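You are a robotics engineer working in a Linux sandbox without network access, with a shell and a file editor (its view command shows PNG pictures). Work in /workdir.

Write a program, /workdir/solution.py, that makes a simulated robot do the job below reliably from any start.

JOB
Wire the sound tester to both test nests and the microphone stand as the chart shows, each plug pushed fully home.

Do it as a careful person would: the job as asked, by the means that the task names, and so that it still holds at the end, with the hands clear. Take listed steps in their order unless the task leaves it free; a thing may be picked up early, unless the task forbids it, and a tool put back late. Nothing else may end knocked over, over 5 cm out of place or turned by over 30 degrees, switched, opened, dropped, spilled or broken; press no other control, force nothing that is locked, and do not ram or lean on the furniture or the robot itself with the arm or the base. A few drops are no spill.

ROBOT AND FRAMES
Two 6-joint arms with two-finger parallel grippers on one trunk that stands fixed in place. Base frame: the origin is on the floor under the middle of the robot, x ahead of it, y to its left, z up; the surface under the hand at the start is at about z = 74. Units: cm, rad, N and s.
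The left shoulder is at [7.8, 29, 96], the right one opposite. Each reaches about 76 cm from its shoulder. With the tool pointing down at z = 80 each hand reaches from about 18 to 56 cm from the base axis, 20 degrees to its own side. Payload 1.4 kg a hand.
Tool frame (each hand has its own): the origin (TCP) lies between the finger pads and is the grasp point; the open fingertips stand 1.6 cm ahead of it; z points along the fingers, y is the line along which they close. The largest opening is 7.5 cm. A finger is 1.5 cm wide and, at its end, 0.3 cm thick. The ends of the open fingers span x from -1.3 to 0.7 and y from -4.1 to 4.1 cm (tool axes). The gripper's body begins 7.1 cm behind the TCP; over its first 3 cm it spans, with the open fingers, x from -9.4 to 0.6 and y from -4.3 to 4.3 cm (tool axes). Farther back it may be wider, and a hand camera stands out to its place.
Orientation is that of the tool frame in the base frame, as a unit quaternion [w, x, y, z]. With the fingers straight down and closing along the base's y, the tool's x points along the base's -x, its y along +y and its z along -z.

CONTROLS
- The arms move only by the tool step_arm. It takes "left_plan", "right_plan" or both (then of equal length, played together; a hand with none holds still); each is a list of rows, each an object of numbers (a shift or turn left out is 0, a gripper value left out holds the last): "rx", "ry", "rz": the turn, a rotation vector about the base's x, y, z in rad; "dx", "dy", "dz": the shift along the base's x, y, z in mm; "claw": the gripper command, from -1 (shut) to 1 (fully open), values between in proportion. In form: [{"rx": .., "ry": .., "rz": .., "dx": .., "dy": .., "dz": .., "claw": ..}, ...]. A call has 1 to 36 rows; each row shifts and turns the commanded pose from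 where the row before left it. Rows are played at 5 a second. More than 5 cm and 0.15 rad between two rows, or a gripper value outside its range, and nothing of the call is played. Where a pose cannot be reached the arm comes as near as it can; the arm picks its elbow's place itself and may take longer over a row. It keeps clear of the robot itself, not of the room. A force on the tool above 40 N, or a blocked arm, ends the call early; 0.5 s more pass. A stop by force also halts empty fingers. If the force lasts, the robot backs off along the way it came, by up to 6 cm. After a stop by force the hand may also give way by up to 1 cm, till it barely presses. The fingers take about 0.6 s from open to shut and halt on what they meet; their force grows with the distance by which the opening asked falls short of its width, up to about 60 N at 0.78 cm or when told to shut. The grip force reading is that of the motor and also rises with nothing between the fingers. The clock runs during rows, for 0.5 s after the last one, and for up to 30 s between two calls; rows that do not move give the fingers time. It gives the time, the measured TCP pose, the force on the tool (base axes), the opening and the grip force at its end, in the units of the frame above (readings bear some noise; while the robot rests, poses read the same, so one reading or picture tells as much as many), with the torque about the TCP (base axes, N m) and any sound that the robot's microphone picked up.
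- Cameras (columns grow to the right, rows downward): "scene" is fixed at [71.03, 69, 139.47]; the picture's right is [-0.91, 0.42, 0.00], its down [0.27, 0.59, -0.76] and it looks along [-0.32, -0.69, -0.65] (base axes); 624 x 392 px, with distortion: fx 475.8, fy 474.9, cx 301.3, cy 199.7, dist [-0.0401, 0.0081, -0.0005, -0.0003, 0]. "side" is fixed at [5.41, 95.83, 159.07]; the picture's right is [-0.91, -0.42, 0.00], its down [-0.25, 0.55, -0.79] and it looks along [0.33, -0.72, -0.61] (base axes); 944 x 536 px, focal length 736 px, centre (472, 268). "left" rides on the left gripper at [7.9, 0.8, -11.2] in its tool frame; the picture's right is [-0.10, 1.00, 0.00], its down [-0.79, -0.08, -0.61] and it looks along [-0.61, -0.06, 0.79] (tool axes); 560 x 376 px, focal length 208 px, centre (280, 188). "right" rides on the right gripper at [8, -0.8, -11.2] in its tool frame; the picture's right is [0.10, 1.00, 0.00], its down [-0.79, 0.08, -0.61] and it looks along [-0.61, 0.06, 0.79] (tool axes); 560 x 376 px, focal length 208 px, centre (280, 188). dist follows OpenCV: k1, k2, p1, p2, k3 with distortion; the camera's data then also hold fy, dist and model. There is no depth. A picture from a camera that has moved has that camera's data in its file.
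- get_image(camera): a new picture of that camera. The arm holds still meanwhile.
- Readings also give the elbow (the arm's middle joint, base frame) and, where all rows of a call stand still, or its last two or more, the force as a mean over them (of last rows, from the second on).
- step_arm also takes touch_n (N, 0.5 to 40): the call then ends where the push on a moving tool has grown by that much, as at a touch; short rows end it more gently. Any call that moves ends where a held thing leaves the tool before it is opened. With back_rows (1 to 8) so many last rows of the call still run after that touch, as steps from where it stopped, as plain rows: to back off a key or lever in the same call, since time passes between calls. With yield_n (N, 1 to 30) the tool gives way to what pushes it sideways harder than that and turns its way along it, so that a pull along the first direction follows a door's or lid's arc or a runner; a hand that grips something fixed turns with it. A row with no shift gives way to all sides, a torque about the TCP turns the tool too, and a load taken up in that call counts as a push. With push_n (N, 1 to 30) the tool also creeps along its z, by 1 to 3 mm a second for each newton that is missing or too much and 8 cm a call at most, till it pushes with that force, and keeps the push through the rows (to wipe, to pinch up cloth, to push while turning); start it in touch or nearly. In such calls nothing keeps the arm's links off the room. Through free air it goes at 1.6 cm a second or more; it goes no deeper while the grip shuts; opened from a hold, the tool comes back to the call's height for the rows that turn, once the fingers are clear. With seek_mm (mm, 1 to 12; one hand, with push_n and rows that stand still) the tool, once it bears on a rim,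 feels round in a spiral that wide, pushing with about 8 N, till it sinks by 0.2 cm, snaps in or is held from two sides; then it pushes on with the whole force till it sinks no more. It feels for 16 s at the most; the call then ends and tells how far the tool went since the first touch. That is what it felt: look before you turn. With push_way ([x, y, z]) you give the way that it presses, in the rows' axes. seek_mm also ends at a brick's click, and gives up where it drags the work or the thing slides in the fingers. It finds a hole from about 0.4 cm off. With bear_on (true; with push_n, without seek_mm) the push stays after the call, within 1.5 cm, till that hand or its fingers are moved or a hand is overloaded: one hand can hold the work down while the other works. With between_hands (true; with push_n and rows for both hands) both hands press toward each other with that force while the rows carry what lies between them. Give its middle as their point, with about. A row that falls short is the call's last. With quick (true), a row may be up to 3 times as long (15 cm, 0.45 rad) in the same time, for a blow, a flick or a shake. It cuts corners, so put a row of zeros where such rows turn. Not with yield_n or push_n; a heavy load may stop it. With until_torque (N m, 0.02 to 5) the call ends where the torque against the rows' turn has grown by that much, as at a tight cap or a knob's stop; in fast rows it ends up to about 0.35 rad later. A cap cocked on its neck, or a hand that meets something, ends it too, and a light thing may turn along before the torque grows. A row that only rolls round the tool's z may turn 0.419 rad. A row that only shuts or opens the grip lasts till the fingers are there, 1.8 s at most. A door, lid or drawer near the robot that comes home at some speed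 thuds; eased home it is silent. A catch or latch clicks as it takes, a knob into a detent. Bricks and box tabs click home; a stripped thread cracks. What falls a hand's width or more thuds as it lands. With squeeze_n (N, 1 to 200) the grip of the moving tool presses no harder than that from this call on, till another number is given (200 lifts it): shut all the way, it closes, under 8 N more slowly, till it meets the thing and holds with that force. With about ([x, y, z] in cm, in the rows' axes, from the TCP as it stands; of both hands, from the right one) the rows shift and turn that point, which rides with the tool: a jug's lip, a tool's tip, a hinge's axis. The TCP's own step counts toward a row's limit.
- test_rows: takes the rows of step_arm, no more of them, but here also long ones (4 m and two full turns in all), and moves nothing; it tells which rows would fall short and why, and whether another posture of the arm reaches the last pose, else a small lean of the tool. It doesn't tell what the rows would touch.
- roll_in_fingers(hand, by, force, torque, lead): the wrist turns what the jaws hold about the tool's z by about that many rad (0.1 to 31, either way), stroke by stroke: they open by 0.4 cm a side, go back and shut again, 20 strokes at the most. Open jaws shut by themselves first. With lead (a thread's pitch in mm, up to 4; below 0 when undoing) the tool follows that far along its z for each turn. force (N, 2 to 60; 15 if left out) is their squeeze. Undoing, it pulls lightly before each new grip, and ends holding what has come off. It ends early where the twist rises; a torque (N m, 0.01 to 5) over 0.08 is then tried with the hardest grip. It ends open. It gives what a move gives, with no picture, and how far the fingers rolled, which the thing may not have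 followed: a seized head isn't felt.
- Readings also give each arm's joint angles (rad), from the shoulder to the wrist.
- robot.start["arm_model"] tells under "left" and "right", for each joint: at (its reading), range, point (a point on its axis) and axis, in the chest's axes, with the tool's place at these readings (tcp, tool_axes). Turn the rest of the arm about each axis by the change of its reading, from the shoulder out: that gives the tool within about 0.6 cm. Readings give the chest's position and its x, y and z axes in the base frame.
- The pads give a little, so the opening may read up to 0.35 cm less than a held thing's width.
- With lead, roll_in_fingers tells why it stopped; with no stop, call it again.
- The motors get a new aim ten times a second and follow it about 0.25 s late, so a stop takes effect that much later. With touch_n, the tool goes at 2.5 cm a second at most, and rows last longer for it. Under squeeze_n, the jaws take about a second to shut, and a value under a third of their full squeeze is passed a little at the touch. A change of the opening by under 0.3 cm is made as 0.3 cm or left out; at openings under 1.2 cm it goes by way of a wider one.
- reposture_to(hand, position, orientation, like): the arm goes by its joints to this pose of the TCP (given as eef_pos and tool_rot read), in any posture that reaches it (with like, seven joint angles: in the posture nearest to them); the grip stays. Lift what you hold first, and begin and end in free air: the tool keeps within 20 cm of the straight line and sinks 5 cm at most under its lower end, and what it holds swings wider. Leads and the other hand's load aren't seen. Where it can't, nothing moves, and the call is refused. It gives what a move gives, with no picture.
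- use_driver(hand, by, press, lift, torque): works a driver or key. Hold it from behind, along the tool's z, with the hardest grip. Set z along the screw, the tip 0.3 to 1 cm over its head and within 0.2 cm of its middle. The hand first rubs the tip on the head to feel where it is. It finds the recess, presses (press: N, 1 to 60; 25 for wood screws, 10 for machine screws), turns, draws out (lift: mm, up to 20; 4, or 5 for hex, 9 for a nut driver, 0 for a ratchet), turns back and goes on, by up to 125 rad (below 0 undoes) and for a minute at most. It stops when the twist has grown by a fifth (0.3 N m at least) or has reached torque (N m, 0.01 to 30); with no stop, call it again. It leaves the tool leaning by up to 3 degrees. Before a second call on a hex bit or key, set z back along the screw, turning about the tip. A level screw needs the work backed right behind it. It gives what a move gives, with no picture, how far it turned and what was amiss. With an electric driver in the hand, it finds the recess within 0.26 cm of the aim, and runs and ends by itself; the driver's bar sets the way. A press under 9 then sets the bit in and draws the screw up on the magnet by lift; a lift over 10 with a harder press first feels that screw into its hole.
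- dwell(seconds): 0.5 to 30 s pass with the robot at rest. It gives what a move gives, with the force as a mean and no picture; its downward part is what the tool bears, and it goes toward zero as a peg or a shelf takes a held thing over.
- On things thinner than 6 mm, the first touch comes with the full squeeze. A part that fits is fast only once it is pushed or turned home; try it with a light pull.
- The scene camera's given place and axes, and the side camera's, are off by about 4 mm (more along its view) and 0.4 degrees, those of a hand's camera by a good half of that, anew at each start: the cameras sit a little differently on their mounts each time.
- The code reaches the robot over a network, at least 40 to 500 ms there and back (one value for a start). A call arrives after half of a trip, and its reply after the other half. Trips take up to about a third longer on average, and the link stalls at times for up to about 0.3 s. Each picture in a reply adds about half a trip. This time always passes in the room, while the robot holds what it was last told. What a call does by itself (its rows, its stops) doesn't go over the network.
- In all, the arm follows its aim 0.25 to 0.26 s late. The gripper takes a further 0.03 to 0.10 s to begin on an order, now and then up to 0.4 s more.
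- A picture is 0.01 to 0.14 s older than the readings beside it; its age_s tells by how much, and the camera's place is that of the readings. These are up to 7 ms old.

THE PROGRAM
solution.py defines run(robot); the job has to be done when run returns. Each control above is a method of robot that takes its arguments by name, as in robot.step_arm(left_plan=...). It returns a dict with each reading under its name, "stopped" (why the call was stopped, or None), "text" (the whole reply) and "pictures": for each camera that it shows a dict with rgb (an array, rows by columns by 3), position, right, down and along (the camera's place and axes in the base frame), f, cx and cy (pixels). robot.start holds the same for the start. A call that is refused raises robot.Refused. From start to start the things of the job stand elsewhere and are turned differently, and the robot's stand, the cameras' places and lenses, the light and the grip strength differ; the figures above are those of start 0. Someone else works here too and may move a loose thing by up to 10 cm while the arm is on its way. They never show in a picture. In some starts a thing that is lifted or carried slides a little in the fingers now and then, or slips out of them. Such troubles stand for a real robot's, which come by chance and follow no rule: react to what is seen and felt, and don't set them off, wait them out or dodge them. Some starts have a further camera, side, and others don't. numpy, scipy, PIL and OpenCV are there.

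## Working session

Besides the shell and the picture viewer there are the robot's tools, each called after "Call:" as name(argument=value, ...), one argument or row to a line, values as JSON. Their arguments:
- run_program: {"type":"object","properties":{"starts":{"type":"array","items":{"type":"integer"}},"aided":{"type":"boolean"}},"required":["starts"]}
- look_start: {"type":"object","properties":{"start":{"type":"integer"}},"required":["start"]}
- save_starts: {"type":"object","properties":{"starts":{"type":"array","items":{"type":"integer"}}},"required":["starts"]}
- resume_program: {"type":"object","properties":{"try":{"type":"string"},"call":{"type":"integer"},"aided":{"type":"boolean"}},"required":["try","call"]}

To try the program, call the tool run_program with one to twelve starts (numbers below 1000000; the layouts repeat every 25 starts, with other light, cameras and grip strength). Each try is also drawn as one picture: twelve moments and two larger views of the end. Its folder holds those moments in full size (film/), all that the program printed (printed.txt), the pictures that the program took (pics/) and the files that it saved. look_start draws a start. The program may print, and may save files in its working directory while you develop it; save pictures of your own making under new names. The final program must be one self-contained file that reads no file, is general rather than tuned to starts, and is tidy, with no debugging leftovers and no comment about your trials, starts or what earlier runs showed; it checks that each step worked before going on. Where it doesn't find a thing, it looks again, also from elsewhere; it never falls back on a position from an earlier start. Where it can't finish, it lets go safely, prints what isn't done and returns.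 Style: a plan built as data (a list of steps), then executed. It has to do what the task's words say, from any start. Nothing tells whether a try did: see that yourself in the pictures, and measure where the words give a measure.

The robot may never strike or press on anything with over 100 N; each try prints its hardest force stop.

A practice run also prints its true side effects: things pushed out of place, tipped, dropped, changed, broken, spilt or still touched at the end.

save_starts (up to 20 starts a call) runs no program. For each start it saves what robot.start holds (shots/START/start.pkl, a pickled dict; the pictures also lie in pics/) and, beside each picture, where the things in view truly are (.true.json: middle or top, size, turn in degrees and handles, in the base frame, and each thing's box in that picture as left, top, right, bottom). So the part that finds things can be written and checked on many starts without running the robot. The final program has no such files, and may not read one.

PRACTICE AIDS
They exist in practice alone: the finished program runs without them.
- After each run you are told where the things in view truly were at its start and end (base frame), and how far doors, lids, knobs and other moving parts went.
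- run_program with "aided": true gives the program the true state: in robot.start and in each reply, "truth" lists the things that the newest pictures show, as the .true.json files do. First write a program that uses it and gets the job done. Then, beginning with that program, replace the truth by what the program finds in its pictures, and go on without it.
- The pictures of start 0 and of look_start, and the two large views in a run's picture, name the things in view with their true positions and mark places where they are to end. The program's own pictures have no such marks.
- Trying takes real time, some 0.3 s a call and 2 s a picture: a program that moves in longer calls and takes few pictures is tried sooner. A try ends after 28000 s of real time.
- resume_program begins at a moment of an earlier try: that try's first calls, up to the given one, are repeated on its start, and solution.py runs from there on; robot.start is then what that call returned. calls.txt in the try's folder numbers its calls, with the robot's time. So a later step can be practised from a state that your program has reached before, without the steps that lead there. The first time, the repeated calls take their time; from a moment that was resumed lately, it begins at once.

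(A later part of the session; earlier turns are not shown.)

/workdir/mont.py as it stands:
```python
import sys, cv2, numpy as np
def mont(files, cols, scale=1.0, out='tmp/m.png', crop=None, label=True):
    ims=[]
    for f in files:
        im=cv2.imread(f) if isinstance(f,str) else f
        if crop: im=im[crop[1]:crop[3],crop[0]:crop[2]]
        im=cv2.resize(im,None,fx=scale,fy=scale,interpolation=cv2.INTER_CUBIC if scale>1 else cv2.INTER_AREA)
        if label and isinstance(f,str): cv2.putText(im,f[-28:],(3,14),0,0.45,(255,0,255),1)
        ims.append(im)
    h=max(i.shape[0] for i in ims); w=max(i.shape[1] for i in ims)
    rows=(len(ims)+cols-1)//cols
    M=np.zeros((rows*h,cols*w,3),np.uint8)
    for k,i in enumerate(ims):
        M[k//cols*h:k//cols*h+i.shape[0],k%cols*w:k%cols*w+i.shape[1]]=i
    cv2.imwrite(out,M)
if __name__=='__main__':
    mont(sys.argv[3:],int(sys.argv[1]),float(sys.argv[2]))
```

```bash
cd /workdir; python3 -c "
from mont import *
mont([f'shots/{i}/pics/000_scene.png' for i in range(12,27)],3,1.0,'tmp/m.png')
import pickle,json,numpy as np
for i in range(28):
    d=pickle.load(open(f'shots/{i}/start.pkl','rb'))
    t=json.load(open(f'shots/{i}/pics/000_scene.true.json'))['things']
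    allt={}
    for c in ['scene','side','left','right']:
        for x in json.load(open(f'shots/{i}/pics/000_{c}.true.json'))['things']:
            allt[(x['name'],tuple(x['centre']))]=x
    print(i,list(d['pictures']),np.round(d['pictures']['scene']['position']),d['left_eef_pos'],d['right_eef_pos'],d['chest position'])
    print('   ',' '.join('%s(%.0f,%.0f,%.1f|%d)'%(x['name'][0],*x['centre'],x['yaw']) for x in sorted(allt.values(),key=lambda x:-x['centre'][1]) if 'lead' not in x['name']))
"
```

```text
0 ['scene', 'right', 'left', 'side'] [ 71.  69. 139.] [29.98, 14.87, 97.26] [31.53, -10.84, 97.34] [-0.01, 0.0, 96.01]
    r(43,35,74.6|-114) r(41,30,74.6|-114) w(34,15,74.6|-97) w(33,10,74.6|-97) w(34,3,74.6|-120) w(32,-2,74.6|-120) r(24,-4,74.6|-74) r(26,-9,74.6|-74) t(64,-16,80.6|-90) y(31,-20,74.7|-125) y(28,-25,74.7|-125)
1 ['scene', 'right', 'left', 'side'] [ 65.  55. 140.] [26.49, 7.03, 97.31] [33.56, -20.67, 97.28] [0.01, 0.01, 96.0]
    r(35,22,74.6|-71) r(37,17,74.6|-71) w(29,5,74.6|-95) w(29,-0,74.6|-96) w(24,-5,74.6|-56) w(26,-9,74.6|-56) r(26,-15,74.6|-78) r(27,-20,74.6|-79) t(59,-26,80.6|-90) y(29,-36,74.7|-63) y(32,-40,74.7|-63)
2 ['scene', 'right', 'left', 'side'] [ 23.  89. 117.] [27.93, 18.45, 101.44] [26.5, -6.02, 97.29] [-0.01, 0.0, 96.0]
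    r(29,41,74.6|-68) r(31,37,74.6|-68) w(26,24,74.6|-81) w(26,19,74.6|-81) w(31,14,74.6|-104) w(30,8,74.6|-104) r(26,2,74.6|-104) r(25,-3,74.6|-104) t(64,-6,80.6|-90) y(41,-10,74.7|-105) y(40,-16,74.7|-105)
3 ['scene', 'right', 'left', 'side'] [ 18.  57. 140.] [25.84, 9.22, 102.73] [29.75, -14.73, 101.2] [0.01, 0.0, 96.01]
    r(40,25,74.6|-81) r(41,20,74.6|-81) w(26,11,74.6|-78) w(27,6,74.6|-78) w(34,1,74.6|-116) w(32,-4,74.6|-116) r(38,-11,74.6|-112) r(36,-16,74.6|-112) t(64,-21,80.6|-90) y(35,-35,74.7|-96) y(35,-40,74.7|-96)
4 ['scene', 'right', 'left', 'side'] [ 63. -51. 159.] [30.99, 11.83, 97.28] [29.95, -14.3, 102.24] [0.0, 0.01, 96.0]
    r(24,28,74.6|-80) t(59,23,80.6|-90) r(25,23,74.6|-80) w(27,8,74.6|-98) w(26,2,74.6|-98) w(35,-4,74.6|-125) r(23,-7,74.6|-79) w(32,-8,74.6|-124) r(24,-12,74.6|-79) y(24,-24,74.7|-60) y(27,-29,74.7|-60)
5 ['scene', 'right', 'left', 'side'] [ 23. -70. 137.] [31.36, 10.66, 97.37] [29.92, -14.33, 97.22] [0.01, -0.01, 96.0]
    r(31,20,74.6|-101) r(30,15,74.6|-101) w(30,7,74.6|-104) w(41,2,74.6|-83) w(28,2,74.6|-104) w(41,-3,74.6|-83) r(27,-13,74.6|-69) r(29,-18,74.6|-69) t(64,-21,80.6|-90) y(38,-22,74.7|-88) y(39,-27,74.7|-88)
6 ['scene', 'right', 'left', 'side'] [ 72.  42. 153.] [31.74, 11.13, 97.27] [30.75, -24.75, 102.23] [-0.01, 0.02, 96.0]
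    t(64,18,80.6|-90) r(24,16,74.6|-73) r(26,11,74.6|-73) w(38,5,74.6|-108) w(26,4,74.6|-73) w(37,-0,74.6|-108) w(28,-1,74.6|-73) r(35,-17,74.6|-65) r(37,-22,74.6|-65) y(32,-36,74.7|-81) y(33,-41,74.7|-81)
7 ['scene', 'right', 'left', 'side'] [ 65.  57. 151.] [30.39, 13.99, 97.28] [26.37, -7.35, 97.27] [-0.0, 0.0, 96.0]
    r(34,37,74.6|-81) r(35,32,74.6|-81) t(59,28,80.6|-90) w(23,18,74.6|-98) w(22,13,74.6|-98) w(23,3,74.6|-79) w(24,-2,74.6|-79) r(34,-5,74.6|-109) r(33,-10,74.6|-109) y(33,-19,74.7|-69) y(35,-24,74.7|-69)
8 ['scene', 'right', 'left', 'side'] [ 74.  52. 148.] [31.25, 11.07, 97.37] [29.54, -15.55, 97.27] [-0.0, 0.01, 96.01]
    r(41,26,74.6|-128) t(64,23,80.6|-90) r(38,22,74.6|-128) w(27,12,74.6|-77) w(28,7,74.6|-77) w(35,-2,74.6|-88) w(36,-7,74.6|-88) r(32,-12,74.6|-98) r(32,-17,74.6|-98) y(34,-33,74.7|-69) y(36,-38,74.7|-69)
9 ['scene', 'right', 'left', 'side'] [ 73. -66. 140.] [30.89, 12.18, 97.27] [33.84, -20.32, 97.28] [0.0, 0.0, 96.02]
    r(30,24,74.6|-86) r(31,19,74.6|-86) w(30,9,74.6|-78) w(20,4,74.6|-73) w(32,3,74.6|-78) w(22,-1,74.6|-73) r(24,-9,74.6|-95) r(24,-14,74.6|-95) t(59,-21,80.6|-90) y(29,-29,74.7|-114) y(26,-34,74.7|-114)
10 ['scene', 'right', 'left', 'side'] [ 33.  78. 138.] [31.93, 23.43, 102.08] [26.87, -3.7, 97.33] [-0.01, -0.0, 96.01]
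    r(32,39,74.6|-90) r(32,34,74.6|-90) w(37,25,74.6|-110) w(35,20,74.6|-110) w(42,14,74.6|-116) w(39,9,74.6|-116) r(29,6,74.6|-76) r(30,1,74.6|-76) t(64,-6,80.6|-90) y(40,-16,74.7|-79) y(41,-21,74.7|-79)
11 ['scene', 'right', 'left', 'side'] [ 75.  48. 151.] [31.44, 10.41, 97.35] [33.47, -21.01, 97.21] [0.01, 0.0, 95.99]
    r(29,26,74.6|-118) r(27,21,74.6|-118) w(33,12,74.6|-90) w(33,7,74.6|-90) w(31,1,74.6|-126) w(29,-5,74.6|-119) r(26,-12,74.6|-97) r(25,-16,74.6|-96) y(30,-21,74.7|-64) t(64,-21,80.6|-90) y(32,-26,74.7|-63)
12 ['scene', 'right', 'left', 'side'] [ 25.  66. 154.] [27.29, 19.59, 103.16] [26.98, -2.66, 97.34] [0.01, 0.03, 95.98]
    r(40,40,74.6|-116) r(38,35,74.6|-116) w(36,25,74.6|-98) w(27,21,74.6|-82) w(35,20,74.6|-98) w(27,16,74.6|-82) r(30,4,74.6|-123) r(27,-0,74.6|-120) t(64,-6,80.6|-90) y(31,-12,74.7|-68) y(31,-18,74.7|-75)
13 ['scene', 'right', 'left', 'side'] [ 64. -58. 144.] [29.23, 16.06, 101.76] [26.43, -5.39, 100.79] [0.0, 0.01, 96.0]
    r(33,40,74.6|-100) r(32,35,74.6|-100) w(26,19,74.6|-97) w(26,14,74.6|-98) w(22,7,74.6|-72) w(24,2,74.6|-71) r(25,-8,74.6|-111) t(59,-11,80.6|-90) r(23,-12,74.6|-111) y(29,-22,74.7|-92) y(28,-27,74.7|-92)
14 ['scene', 'right', 'left', 'side'] [ 28. -59. 137.] [32.66, 22.31, 97.23] [26.72, -4.12, 97.33] [0.01, -0.02, 96.0]
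    r(38,37,74.6|-67) t(64,33,80.6|-90) r(40,32,74.6|-67) w(29,21,74.6|-118) w(27,17,74.6|-118) w(39,11,74.6|-70) w(40,6,74.6|-70) r(28,4,74.6|-111) r(26,-1,74.6|-111) y(28,-11,74.7|-92) y(28,-16,74.7|-92)
15 ['scene', 'right', 'left', 'side'] [ 66.  36. 158.] [26.96, 4.42, 97.4] [28.79, -16.79, 99.7] [-0.0, -0.01, 95.99]
    r(38,17,74.6|-57) r(40,13,74.6|-57) w(27,10,74.6|-110) w(25,5,74.6|-106) w(28,-3,74.6|-80) w(27,-8,74.6|-79) r(40,-17,74.6|-92) r(40,-22,74.6|-92) t(64,-26,80.6|-90) y(32,-30,74.7|-99) y(32,-35,74.7|-99)
16 ['scene', 'right', 'left', 'side'] [ 64.  58. 157.] [29.69, 26.29, 99.99] [26.55, -4.88, 97.32] [0.01, -0.02, 96.0]
    r(33,36,74.6|-75) r(34,31,74.6|-75) w(36,23,74.6|-82) w(36,18,74.6|-82) w(26,13,74.6|-91) w(26,8,74.6|-91) r(31,1,74.6|-117) r(29,-4,74.6|-117) t(64,-6,80.6|-90) y(41,-16,74.7|-95) y(40,-21,74.7|-95)
17 ['scene', 'right', 'left', 'side'] [ 50.  41. 161.] [26.42, 7.29, 97.34] [33.9, -20.06, 97.27] [0.0, 0.0, 96.0]
    r(33,23,74.6|-69) r(35,18,74.6|-69) w(21,10,74.6|-64) w(35,9,74.6|-110) w(23,6,74.6|-64) w(33,4,74.6|-110) r(30,-14,74.6|-79) r(30,-19,74.6|-79) t(59,-21,80.6|-90) y(34,-33,74.7|-128) y(31,-37,74.7|-128)
18 ['scene', 'right', 'left', 'side'] [ 54.   3. 178.] [30.29, 13.74, 99.66] [26.09, -7.32, 97.33] [0.01, -0.01, 96.01]
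    r(37,34,74.6|-51) r(40,30,74.6|-51) t(64,28,80.6|-90) w(37,16,74.6|-109) w(36,11,74.6|-109) w(25,3,74.6|-96) w(24,-2,74.6|-96) r(38,-6,74.6|-113) r(36,-10,74.6|-113) y(36,-25,74.7|-70) y(38,-30,74.7|-70)
19 ['scene', 'right', 'left', 'side'] [ 12.  85. 116.] [30.8, 24.76, 97.17] [26.87, -5.53, 97.24] [0.0, -0.0, 96.03]
    r(30,39,74.6|-119) t(59,38,80.6|-90) r(28,34,74.6|-119) w(35,22,74.6|-114) w(33,17,74.6|-114) w(27,12,74.6|-83) w(28,7,74.6|-83) r(20,1,74.6|-68) r(22,-4,74.6|-69) y(27,-18,74.7|-63) y(29,-22,74.7|-63)
20 ['scene', 'right', 'left', 'side'] [ 24. -67. 141.] [30.6, 13.22, 97.38] [25.06, -10.83, 101.94] [-0.01, -0.01, 95.98]
    r(40,26,74.6|-82) t(64,23,80.6|-90) r(40,21,74.6|-82) w(35,8,74.6|-124) w(33,4,74.6|-124) r(25,0,74.6|-97) w(39,-0,74.6|-86) r(24,-5,74.6|-97) w(39,-6,74.6|-86) y(39,-23,74.7|-107) y(38,-28,74.7|-107)
21 ['scene', 'right', 'left', 'side'] [ 63.  13. 175.] [29.81, 14.5, 100.16] [31.7, -9.74, 97.29] [0.01, 0.0, 96.01]
    r(26,37,74.6|-75) r(28,32,74.6|-75) w(30,15,74.6|-65) w(32,10,74.6|-65) w(30,4,74.6|-121) w(28,0,74.6|-121) r(22,-10,74.6|-86) r(22,-15,74.6|-86) t(59,-16,80.6|-90) y(37,-22,74.7|-116) y(35,-26,74.7|-116)
22 ['scene', 'right', 'left', 'side'] [ 58.  14. 178.] [28.66, 27.2, 97.21] [26.72, -5.86, 100.09] [0.0, -0.0, 96.02]
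    r(41,47,74.6|-127) r(38,43,74.6|-127) t(64,38,80.6|-90) w(30,28,74.6|-69) w(32,23,74.6|-69) w(30,12,74.6|-102) w(29,7,74.6|-102) r(41,4,74.6|-106) r(39,-1,74.6|-106) y(35,-15,74.7|-63) y(37,-20,74.7|-64)
23 ['scene', 'right', 'left', 'side'] [ 68. -72. 138.] [30.84, 12.88, 97.28] [29.97, -14.16, 97.27] [-0.01, 0.0, 96.0]
    r(35,31,74.6|-100) r(34,26,74.6|-100) t(59,23,80.6|-90) w(29,9,74.6|-110) w(27,4,74.6|-110) w(23,-1,74.6|-99) w(22,-6,74.6|-99) r(23,-16,74.6|-97) r(22,-21,74.6|-97) y(27,-31,74.7|-110) y(26,-36,74.7|-110)
24 ['scene', 'right', 'left', 'side'] [ 56.  47. 154.] [27.09, 3.03, 97.45] [31.73, -23.32, 97.24] [-0.01, -0.0, 95.99]
    r(28,24,74.6|-93) r(28,18,74.6|-93) w(28,4,74.6|-112) w(26,-1,74.6|-112) r(26,-8,74.6|-88) w(34,-9,74.6|-95) r(26,-13,74.6|-88) w(34,-14,74.6|-95) t(59,-26,80.6|-90) y(33,-37,74.7|-99) y(33,-42,74.7|-99)
25 ['scene', 'right', 'left', 'side'] [ 65.  67. 146.] [30.37, 13.41, 97.28] [29.98, -14.3, 100.04] [-0.0, 0.0, 96.02]
    r(43,35,74.6|-114) r(41,30,74.6|-114) w(34,15,74.6|-97) w(33,10,74.6|-97) w(34,3,74.6|-120) w(32,-2,74.6|-120) r(24,-4,74.6|-74) r(26,-9,74.6|-74) t(64,-16,80.6|-90) y(31,-20,74.7|-125) y(28,-25,74.7|-125)
26 ['scene', 'right', 'left', 'side'] [ 52.  49. 151.] [27.08, 3.84, 97.42] [33.86, -20.15, 97.29] [-0.01, 0.01, 96.01]
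    r(35,22,74.6|-71) r(37,17,74.6|-71) w(29,5,74.6|-95) w(29,-0,74.6|-96) w(24,-5,74.6|-56) w(26,-9,74.6|-56) r(26,-15,74.6|-78) r(27,-20,74.6|-79) t(59,-26,80.6|-90) y(29,-36,74.7|-63) y(32,-40,74.7|-63)
27 ['scene', 'right', 'left', 'side'] [ 24. -55. 138.] [31.63, 23.93, 100.47] [26.53, -5.34, 101.38] [0.01, -0.01, 96.02]
    r(29,41,74.6|-68) t(64,38,80.6|-90) r(31,37,74.6|-68) w(26,24,74.6|-81) w(26,19,74.6|-81) w(31,14,74.6|-104) w(30,8,74.6|-104) r(26,2,74.6|-104) r(25,-3,74.6|-104) y(41,-10,74.7|-105) y(40,-16,74.7|-105)
```

View /workdir/tmp/m.png

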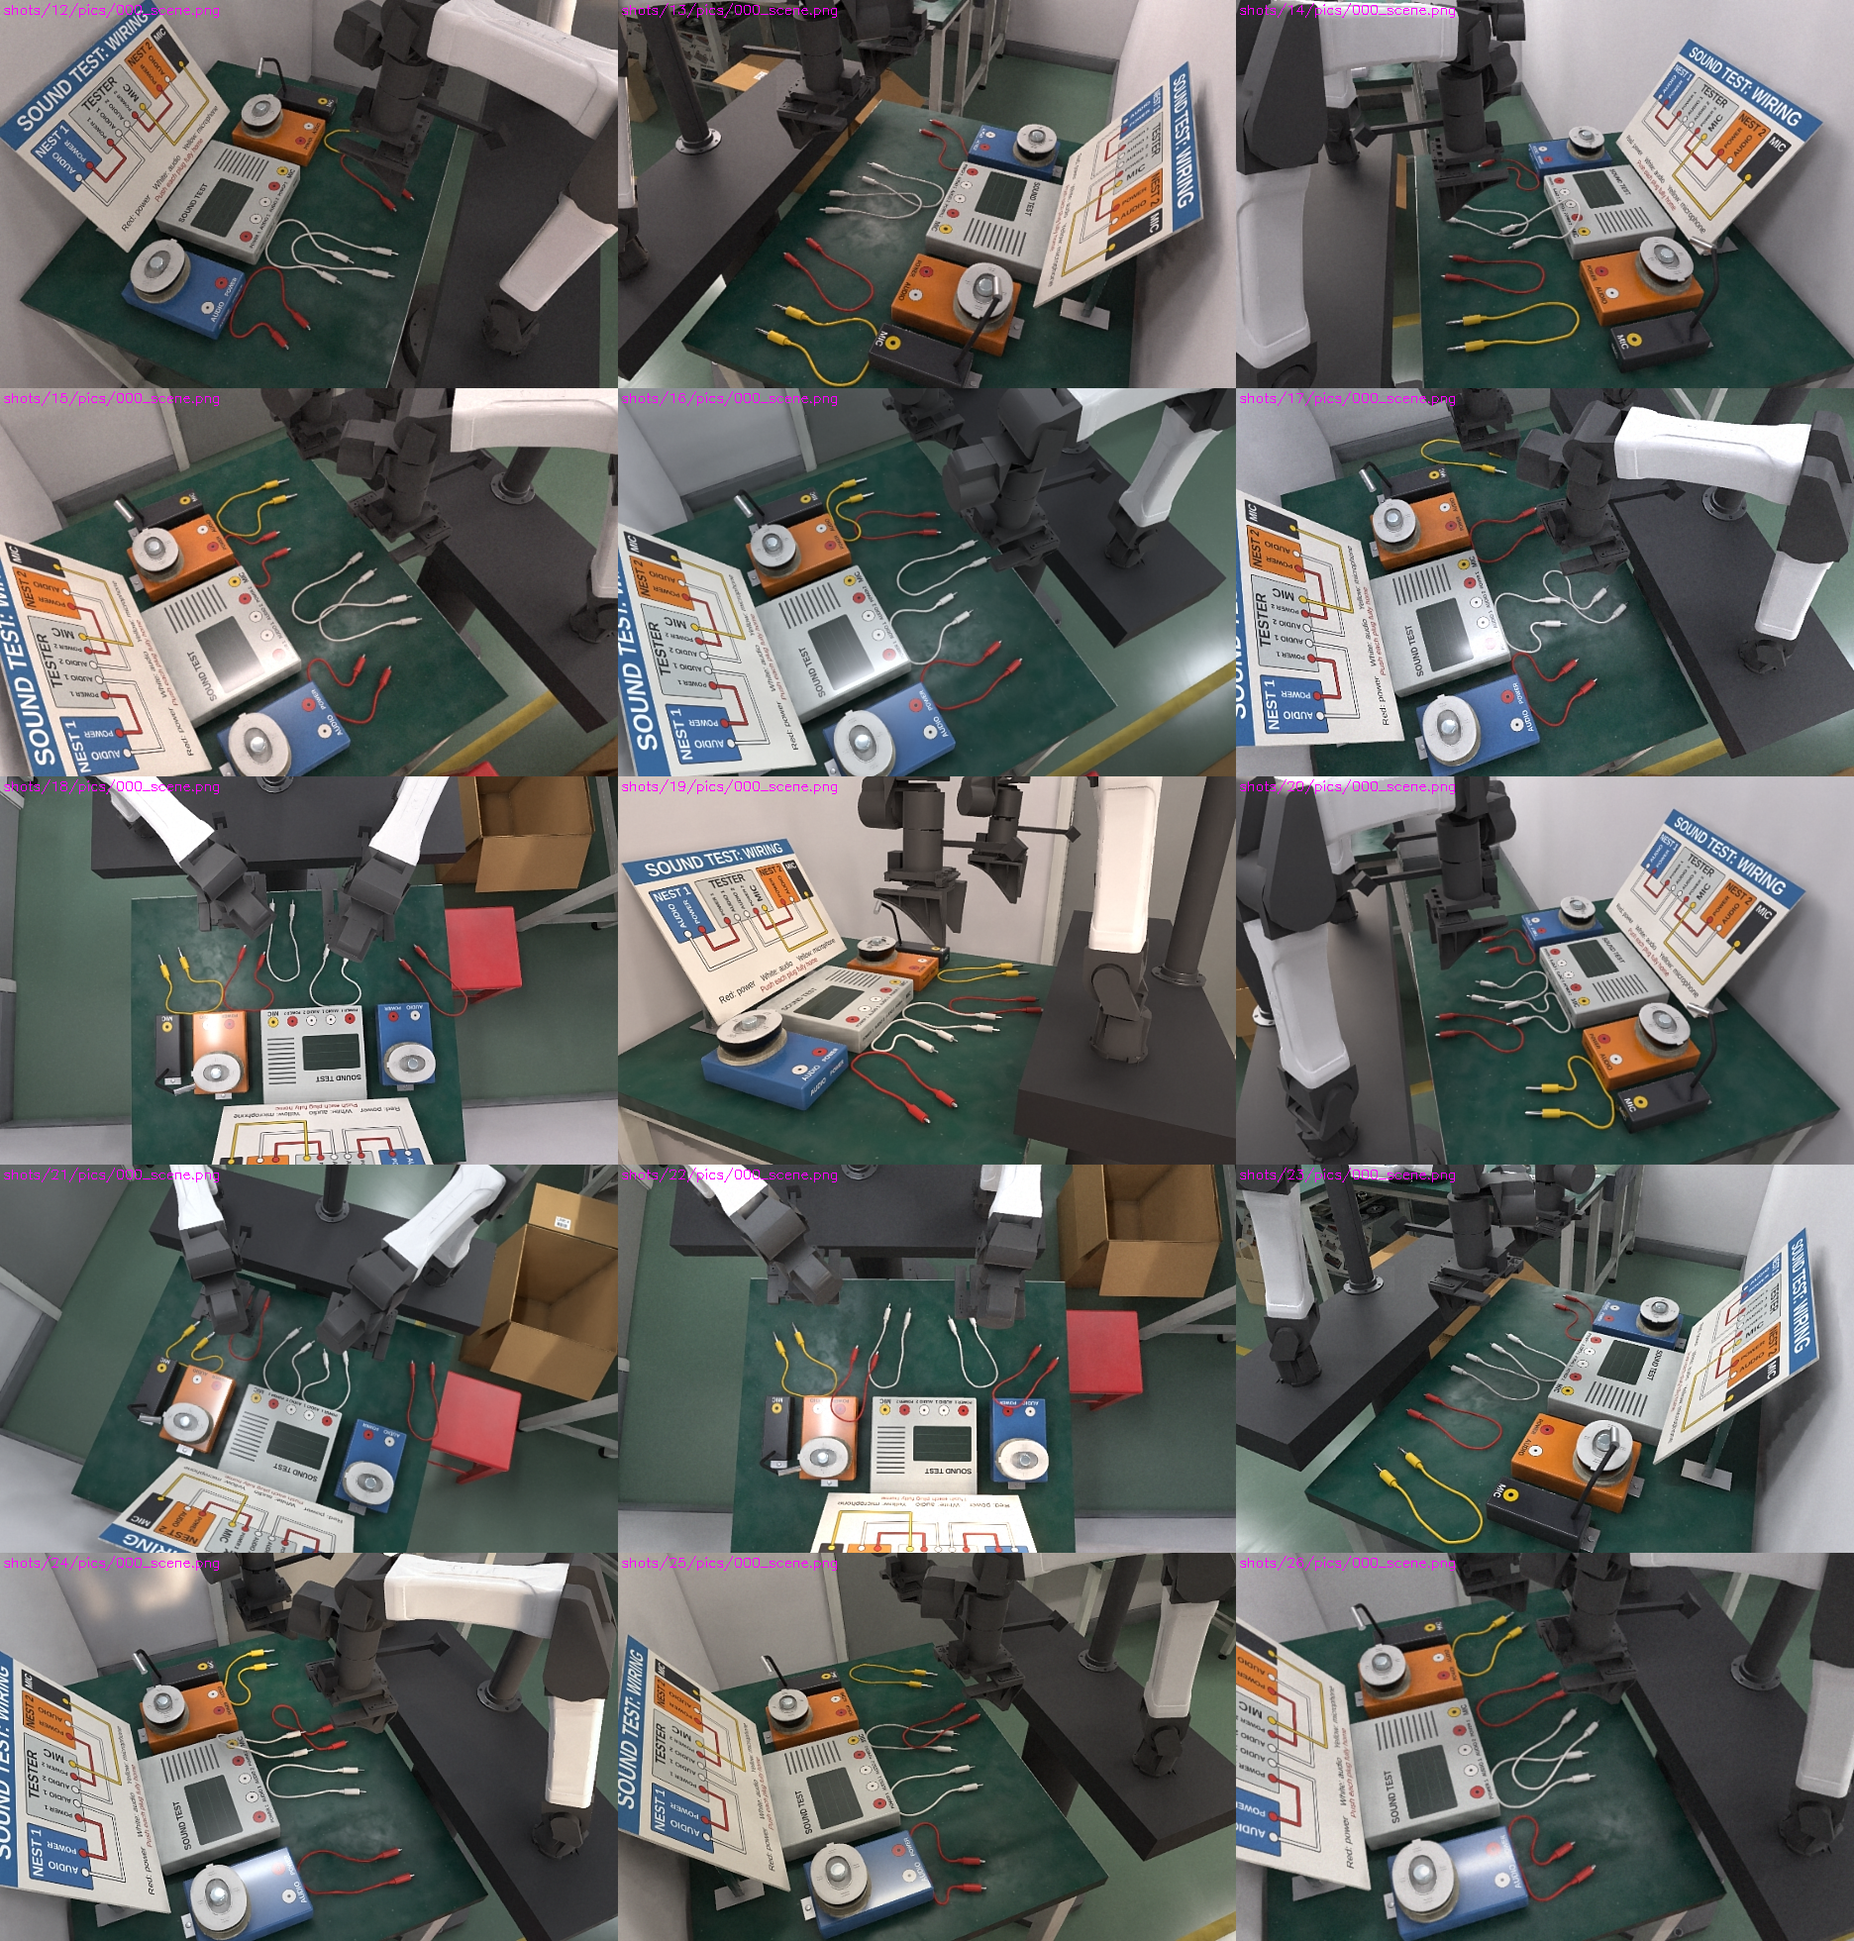

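```bash
cd /workdir; python3 -c "
from mont import *
import cv2
a=cv2.imread('shots/19/pics/000_scene.png')[0:200,220:500]
b=cv2.imread('shots/2/pics/000_scene.png')[0:200,260:540]
c=cv2.imread('shots/5/pics/000_scene.png')[40:240,120:400]
d=cv2.imread('shots/6/pics/000_scene.png')[40:240,280:560]
mont([a,b,c,d],2,3,'tmp/m.png')
mont(['shots/0/pics/000_left.png','shots/0/pics/000_right.png'],1,1.7,'tmp/a.png')
"
cat > kin.py <<'E'
import numpy as np, pickle
from scipy.spatial.transform import Rotation as Rot
def rv(v): return Rot.from_rotvec(v).as_matrix()
class Arm:
    def __init__(s,m,chest):
        idx=[0,1,3,4,5,6]
        s.at=np.array(m['at'])[idx]; s.rng=np.array(m['range'])[idx]
        s.pt=np.array(m['point'])[idx]+chest; s.ax=np.array(m['axis'])[idx]
        s.ax/=np.linalg.norm(s.ax,axis=1)[:,None]
        s.tcp=np.array(m['tcp'])+chest; s.R0=Rot.from_matrix(np.array(m['tool_axes']).T).as_matrix()
    def fk(s,q,jac=False):
        R=np.eye(3);t=np.zeros(3);P=[];A=[]
        for i in range(6):
            P.append(R@s.pt[i]+t);A.append(R@s.ax[i])
            Ri=rv(s.ax[i]*(q[i]-s.at[i])); ti=s.pt[i]-Ri@s.pt[i]
            t=R@ti+t;R=R@Ri
        p=R@s.tcp+t;Rt=R@s.R0
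        if jac:
            J=np.array([np.r_[np.cross(A[i],p-P[i]),A[i]] for i in range(6)]).T
            return p,Rt,J,np.array(P)
        return p,Rt
    def ik(s,p,R,q=None):
        q=s.at.copy() if q is None else q.copy()
        W=np.array([1,1,1,20,20,20.])
        for _ in range(80):
            pp,RR,J,_P=s.fk(q,True)
            e=np.r_[p-pp,Rot.from_matrix(R@RR.T).as_rotvec()]*W
            if np.linalg.norm(e)<1e-2:break
            Jw=J*W[:,None]
            dq=np.linalg.solve(Jw.T@Jw+0.5*np.eye(6),Jw.T@e)
            dq*=min(1,0.3/np.abs(dq).max())
            q=np.clip(q+dq,s.rng[:,0],s.rng[:,1])
        return q,np.linalg.norm(e)
DOWN=np.diag([-1.,1,-1])
def tool(yaw,pitch):
    "pitch>0: fingers point forward"
    return rv([0,0,np.radians(yaw)])@rv([0,-np.radians(pitch),0])@DOWN
E
python3 -c "
from kin import *
d=pickle.load(open('shots/0/start.pkl','rb'))
L=Arm(d['arm_model']['left'],np.array(d['chest position']))
print(L.fk(L.at))
np.set_printoptions(precision=2,suppress=True,linewidth=200)
for pitch in [0,-30,-45]:
  print('grasp pitch',pitch,'yaw 0; rows x, cols y (J4 angle or --)')
  ys=range(-20,50,5)
  print('   ',' '.join('%5d'%y for y in ys))
  for x in range(18,48,4):
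    r=[]
    for y in ys:
        q,e=L.ik(np.array([x,y,75.]),tool(0,pitch))
        r.append('%5.2f'%q[3] if e<0.1 else '   --')
    print(x,' ',' '.join(r))
for pitch in [0,30,45,60]:
  print('insert pitch',pitch)
  ys=range(-40,50,5)
  print('   ',' '.join('%5d'%y for y in ys))
  for x in [47,53]:
    r=[]
    for y in ys:
        q,e=L.ik(np.array([x,y,82.]),tool(0,pitch))
        r.append('%5.2f'%q[3] if e<0.1 else '   --')
    print(x,' ',' '.join(r))
"
```

```text
(array([29.98, 14.86, 97.27]), array([[-0.99991425,  0.0102408 ,  0.00816205],
       [ 0.01025996,  0.9999447 ,  0.0023086 ],
       [-0.00813795,  0.00239214, -0.99996403]]))
grasp pitch 0 yaw 0; rows x, cols y (J4 angle or --)
      -20   -15   -10    -5     0     5    10    15    20    25    30    35    40    45
18    1.20  0.91  0.74  0.61  0.50  0.41  0.33  0.26  0.21  0.19  0.18  0.19  0.21  0.26
22      --  0.98  0.80  0.66  0.55  0.46  0.38  0.32  0.27  0.24  0.23  0.24  0.27  0.32
26      --  1.08  0.87  0.73  0.61  0.52  0.44  0.38  0.34  0.31  0.30  0.31  0.34  0.38
30      --  1.27  0.96  0.81  0.69  0.59  0.51  0.45  0.41  0.38  0.38  0.39  0.41  0.45
34      --    --  1.10  0.90  0.77  0.67  0.60  0.54  0.50  0.47  0.46  0.47  0.50  0.54
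38      --    --    --  1.04  0.88  0.77  0.69  0.63  0.59  0.56  0.55  0.56  0.59  0.63
42      --    --    --  1.33  1.03  0.90  0.81  0.74  0.70  0.67  0.66  0.67  0.70  0.74
46      --    --    --    --  1.39  1.07  0.95  0.87  0.82  0.79  0.78  0.79  0.82  0.87
grasp pitch -30 yaw 0; rows x, cols y (J4 angle or --)
      -20   -15   -10    -5     0     5    10    15    20    25    30    35    40    45
18      --  1.41  1.14  1.00  0.90  0.82  0.77  0.72  0.70  0.68  0.68  0.68  0.70  0.72
22      --    --  1.30  1.13  1.02  0.94  0.88  0.84  0.81  0.79  0.79  0.79  0.81  0.84
26      --    --    --  1.29  1.16  1.07  1.00  0.96  0.93  0.91  0.90  0.91  0.93  0.96
30      --    --    --    --  1.32  1.21  1.13  1.08  1.05  1.03  1.02  1.03  1.05  1.08
34      --    --    --    --    --  1.39  1.29  1.23  1.19  1.16  1.16  1.16  1.19  1.23
38      --    --    --    --    --    --  1.51  1.41  1.35  1.32  1.31  1.32  1.35  1.41
42      --    --    --    --    --    --    --    --    --    --    --    --    --    --
46      --    --    --    --    --    --    --    --    --    --    --    --    --    --
grasp pitch -45 yaw 0; rows x, cols y (J4 angle or --)
      -20   -15   -10    -5     0     5    10    15    20    25    30    35    40    45
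18      --    --  1.48  1.28  1.17  1.08  1.02  0.98  0.95  0.93  0.92  0.93  0.95  0.98
22      --    --    --  1.47  1.32  1.23  1.16  1.11  1.08  1.06  1.05  1.06  1.08  1.11
26      --    --    --    --  1.51  1.39  1.31  1.25  1.22  1.20  1.19  1.20  1.22  1.25
30      --    --    --    --    --    --  1.48  1.41  1.37  1.34  1.34  1.34  1.37  1.41
34      --    --    --    --    --    --    --    --    --  1.52  1.51  1.52    --    --
38      --    --    --    --    --    --    --    --    --    --    --    --    --    --
42      --    --    --    --    --    --    --    --    --    --    --    --    --    --
46      --    --    --    --    --    --    --    --    --    --    --    --    --    --
insert pitch 0
      -40   -35   -30   -25   -20   -15   -10    -5     0     5    10    15    20    25    30    35    40    45
47      --    --    --    --    --    --    --    --    --  1.35  1.19  1.10  1.05  1.02  1.01  1.02  1.05  1.10
53      --    --    --    --    --    --    --    --    --    --    --    --  1.42  1.33  1.31  1.33  1.42    --
insert pitch 30
      -40   -35   -30   -25   -20   -15   -10    -5     0     5    10    15    20    25    30    35    40    45
47      --    --    --    --    --    --  0.92  0.69  0.54  0.42  0.33  0.26  0.20  0.17  0.16  0.17  0.20  0.26
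53      --    --    --    --    --    --    --  0.93  0.69  0.55  0.45  0.37  0.32  0.29  0.28  0.29  0.32  0.37
insert pitch 45
      -40   -35   -30   -25   -20   -15   -10    -5     0     5    10    15    20    25    30    35    40    45
47      --    --    --    --    --  0.71  0.44  0.27  0.12  0.00 -0.10 -0.19 -0.25 -0.29 -0.30 -0.29 -0.25 -0.19
53      --    --    --    --    --    --  0.58  0.36  0.21  0.08 -0.02 -0.10 -0.15 -0.19 -0.20 -0.19 -0.15 -0.10
insert pitch 60
      -40   -35   -30   -25   -20   -15   -10    -5     0     5    10    15    20    25    30    35    40    45
47      --    --    --    --  0.53  0.20 -0.01 -0.19 -0.34 -0.47 -0.59 -0.70 -0.78 -0.83 -0.84 -0.83 -0.78 -0.70
53      --    --    --    --    --  0.29  0.05 -0.13 -0.28 -0.41 -0.51 -0.60 -0.66 -0.71 -0.72 -0.71 -0.66 -0.60
```

View /workdir/tmp/m.png

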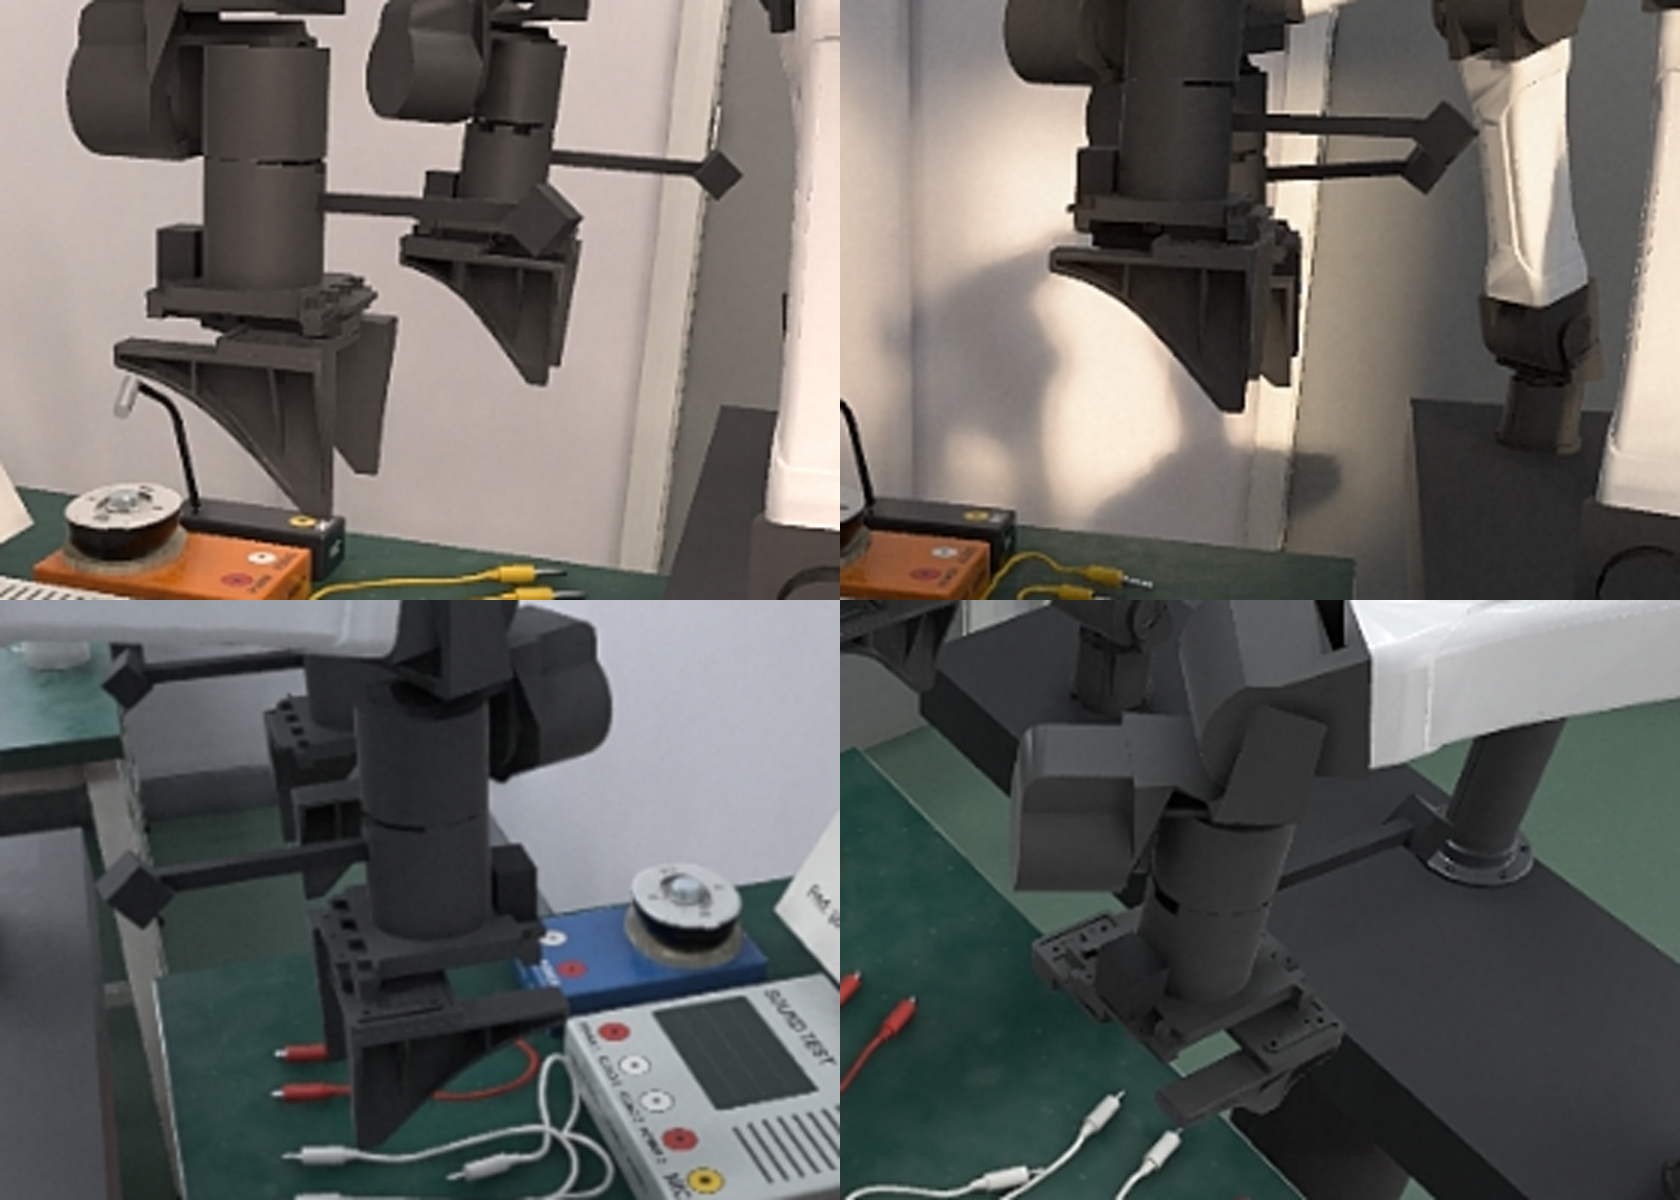

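View /workdir/tmp/a.png

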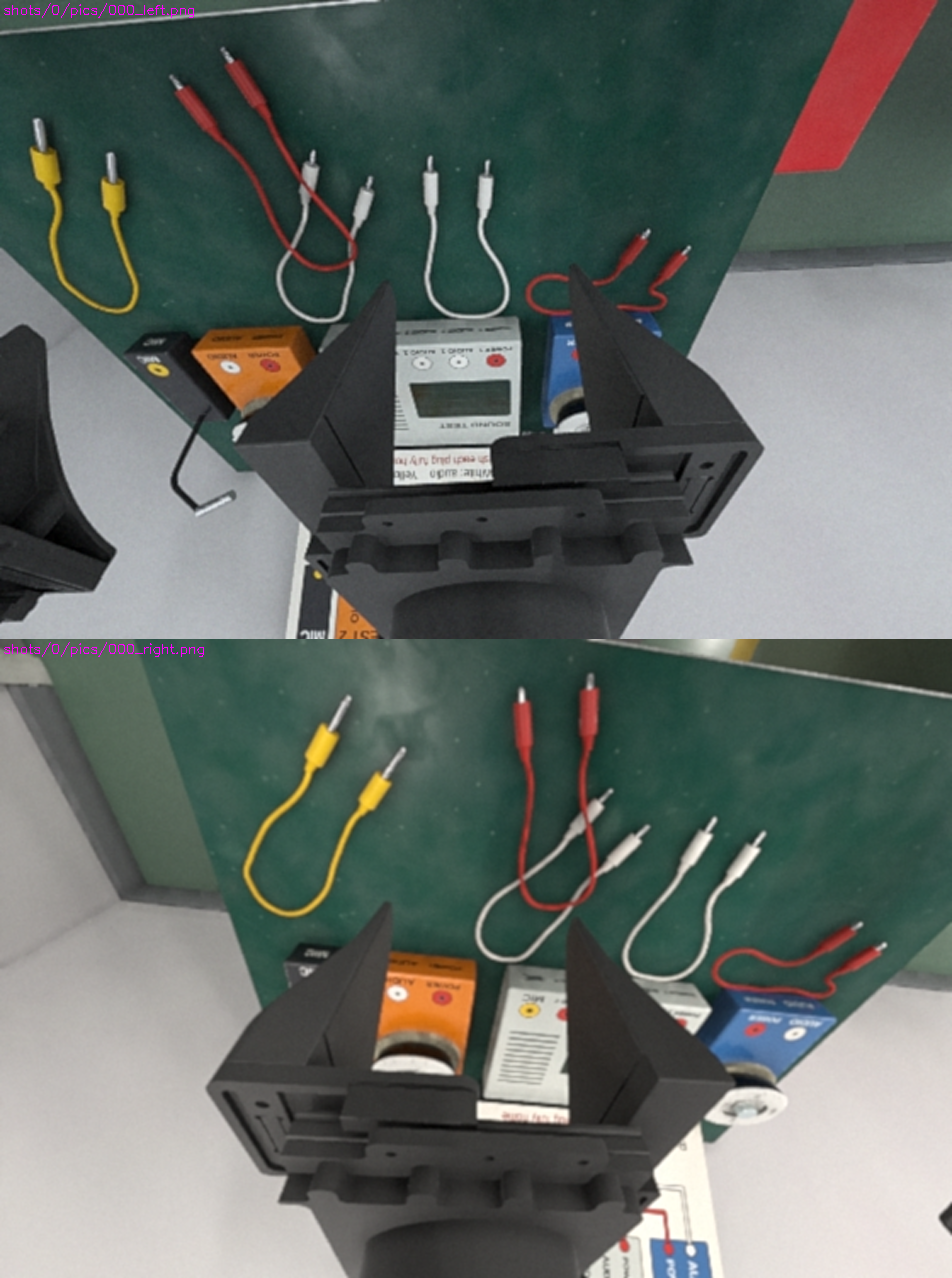

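```bash
cd /workdir; cat > cam.py <<'E'
import numpy as np, cv2, pickle, json
class Cam:
    def __init__(s,d):
        s.p=np.array(d['position'],float); R=np.array([d['right'],d['down'],d['along']],float).T
        u,_,vt=np.linalg.svd(R); s.R=u@vt
        s.K=np.array([[d['f'],0,d['cx']],[0,d.get('fy',d['f']),d['cy']],[0,0,1.]])
        s.dist=np.array(d.get('dist',np.zeros(5)),float); s.rgb=d.get('rgb')
    def proj(s,X):
        X=np.asarray(X,float); sh=X.shape[:-1]
        c=(X.reshape(-1,3)-s.p)@s.R
        x,y=c[:,0]/c[:,2],c[:,1]/c[:,2]; r=x*x+y*y; k=s.dist
        g=1+k[0]*r+k[1]*r*r+k[4]*r**3
        xd=x*g+2*k[2]*x*y+k[3]*(r+2*x*x); yd=y*g+k[2]*(r+2*y*y)+2*k[3]*x*y
        return np.stack([xd*s.K[0,0]+s.K[0,2],yd*s.K[1,1]+s.K[1,2]],-1).reshape(sh+(2,))
    def ray(s,uv):
        n=cv2.undistortPoints(np.asarray(uv,float).reshape(-1,1,2),s.K,s.dist).reshape(-1,2)
        d=np.c_[n,np.ones(len(n))]@s.R.T
        return d/np.linalg.norm(d,axis=1)[:,None]
    def at_z(s,uv,z):
        d=s.ray(uv); return s.p+d*((z-s.p[2])/d[:,2])[:,None]
def ortho(c,z,x0,x1,y0,y1,res):
    "top view: up is +x, left is +y"
    xs=np.arange(x1,x0,-res); ys=np.arange(y1,y0,-res)
    X=np.stack(np.broadcast_arrays(xs[:,None],ys[None,:],z),-1)
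    uv=c.proj(X).astype(np.float32)
    return cv2.remap(c.rgb,uv[...,0],uv[...,1],cv2.INTER_CUBIC)
def load(i): return pickle.load(open(f'shots/{i}/start.pkl','rb'))
def truth(i):
    allt={}
    for c in ['scene','side','left','right']:
        for x in json.load(open(f'shots/{i}/pics/000_{c}.true.json'))['things']:
            allt[(x['name'],tuple(x['centre']))]=x
    return list(allt.values())
E
python3 -c "
from cam import *; from mont import *
ims=[]
for i in [18,22,4,24]:
    d=load(i); t=[x for x in truth(i) if 'speaker' in x['name']][0]['centre']
    print(t, d['pictures']['side']['position'])
    y0=t[1]-22 if t[1]>5 else t[1]+22
    for cn in ['scene','side']:
        c=Cam(d['pictures'][cn])
        o=ortho(c,78.0,t[0]-18,t[0]+10,y0-40,y0+32,0.08)[...,::-1].copy()
        for k in range(-40,32,5): cv2.putText(o,str(k),(int((32-k)/.08)-8,345),0,.4,(255,255,0)); cv2.line(o,(int((32-k)/.08),320),(int((32-k)/.08),335),(255,255,0))
        for k in range(-18,10,2): cv2.putText(o,str(k),(12,int((10-k)/.08)+4),0,.4,(255,255,0)); cv2.line(o,(0,int((10-k)/.08)),(10,int((10-k)/.08)),(255,255,0))
        ims.append(o)
mont(ims,2)
"
```

```text
[63.8, 28.0, 80.6] [ 20.79 -57.95 147.34]
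[63.8, 38.0, 80.6] [ 32.35  68.63 157.83]
[58.8, 23.0, 80.6] [  6.32 -98.73 156.17]
[58.8, -26.0, 80.6] [  9.16  67.11 114.97]
```

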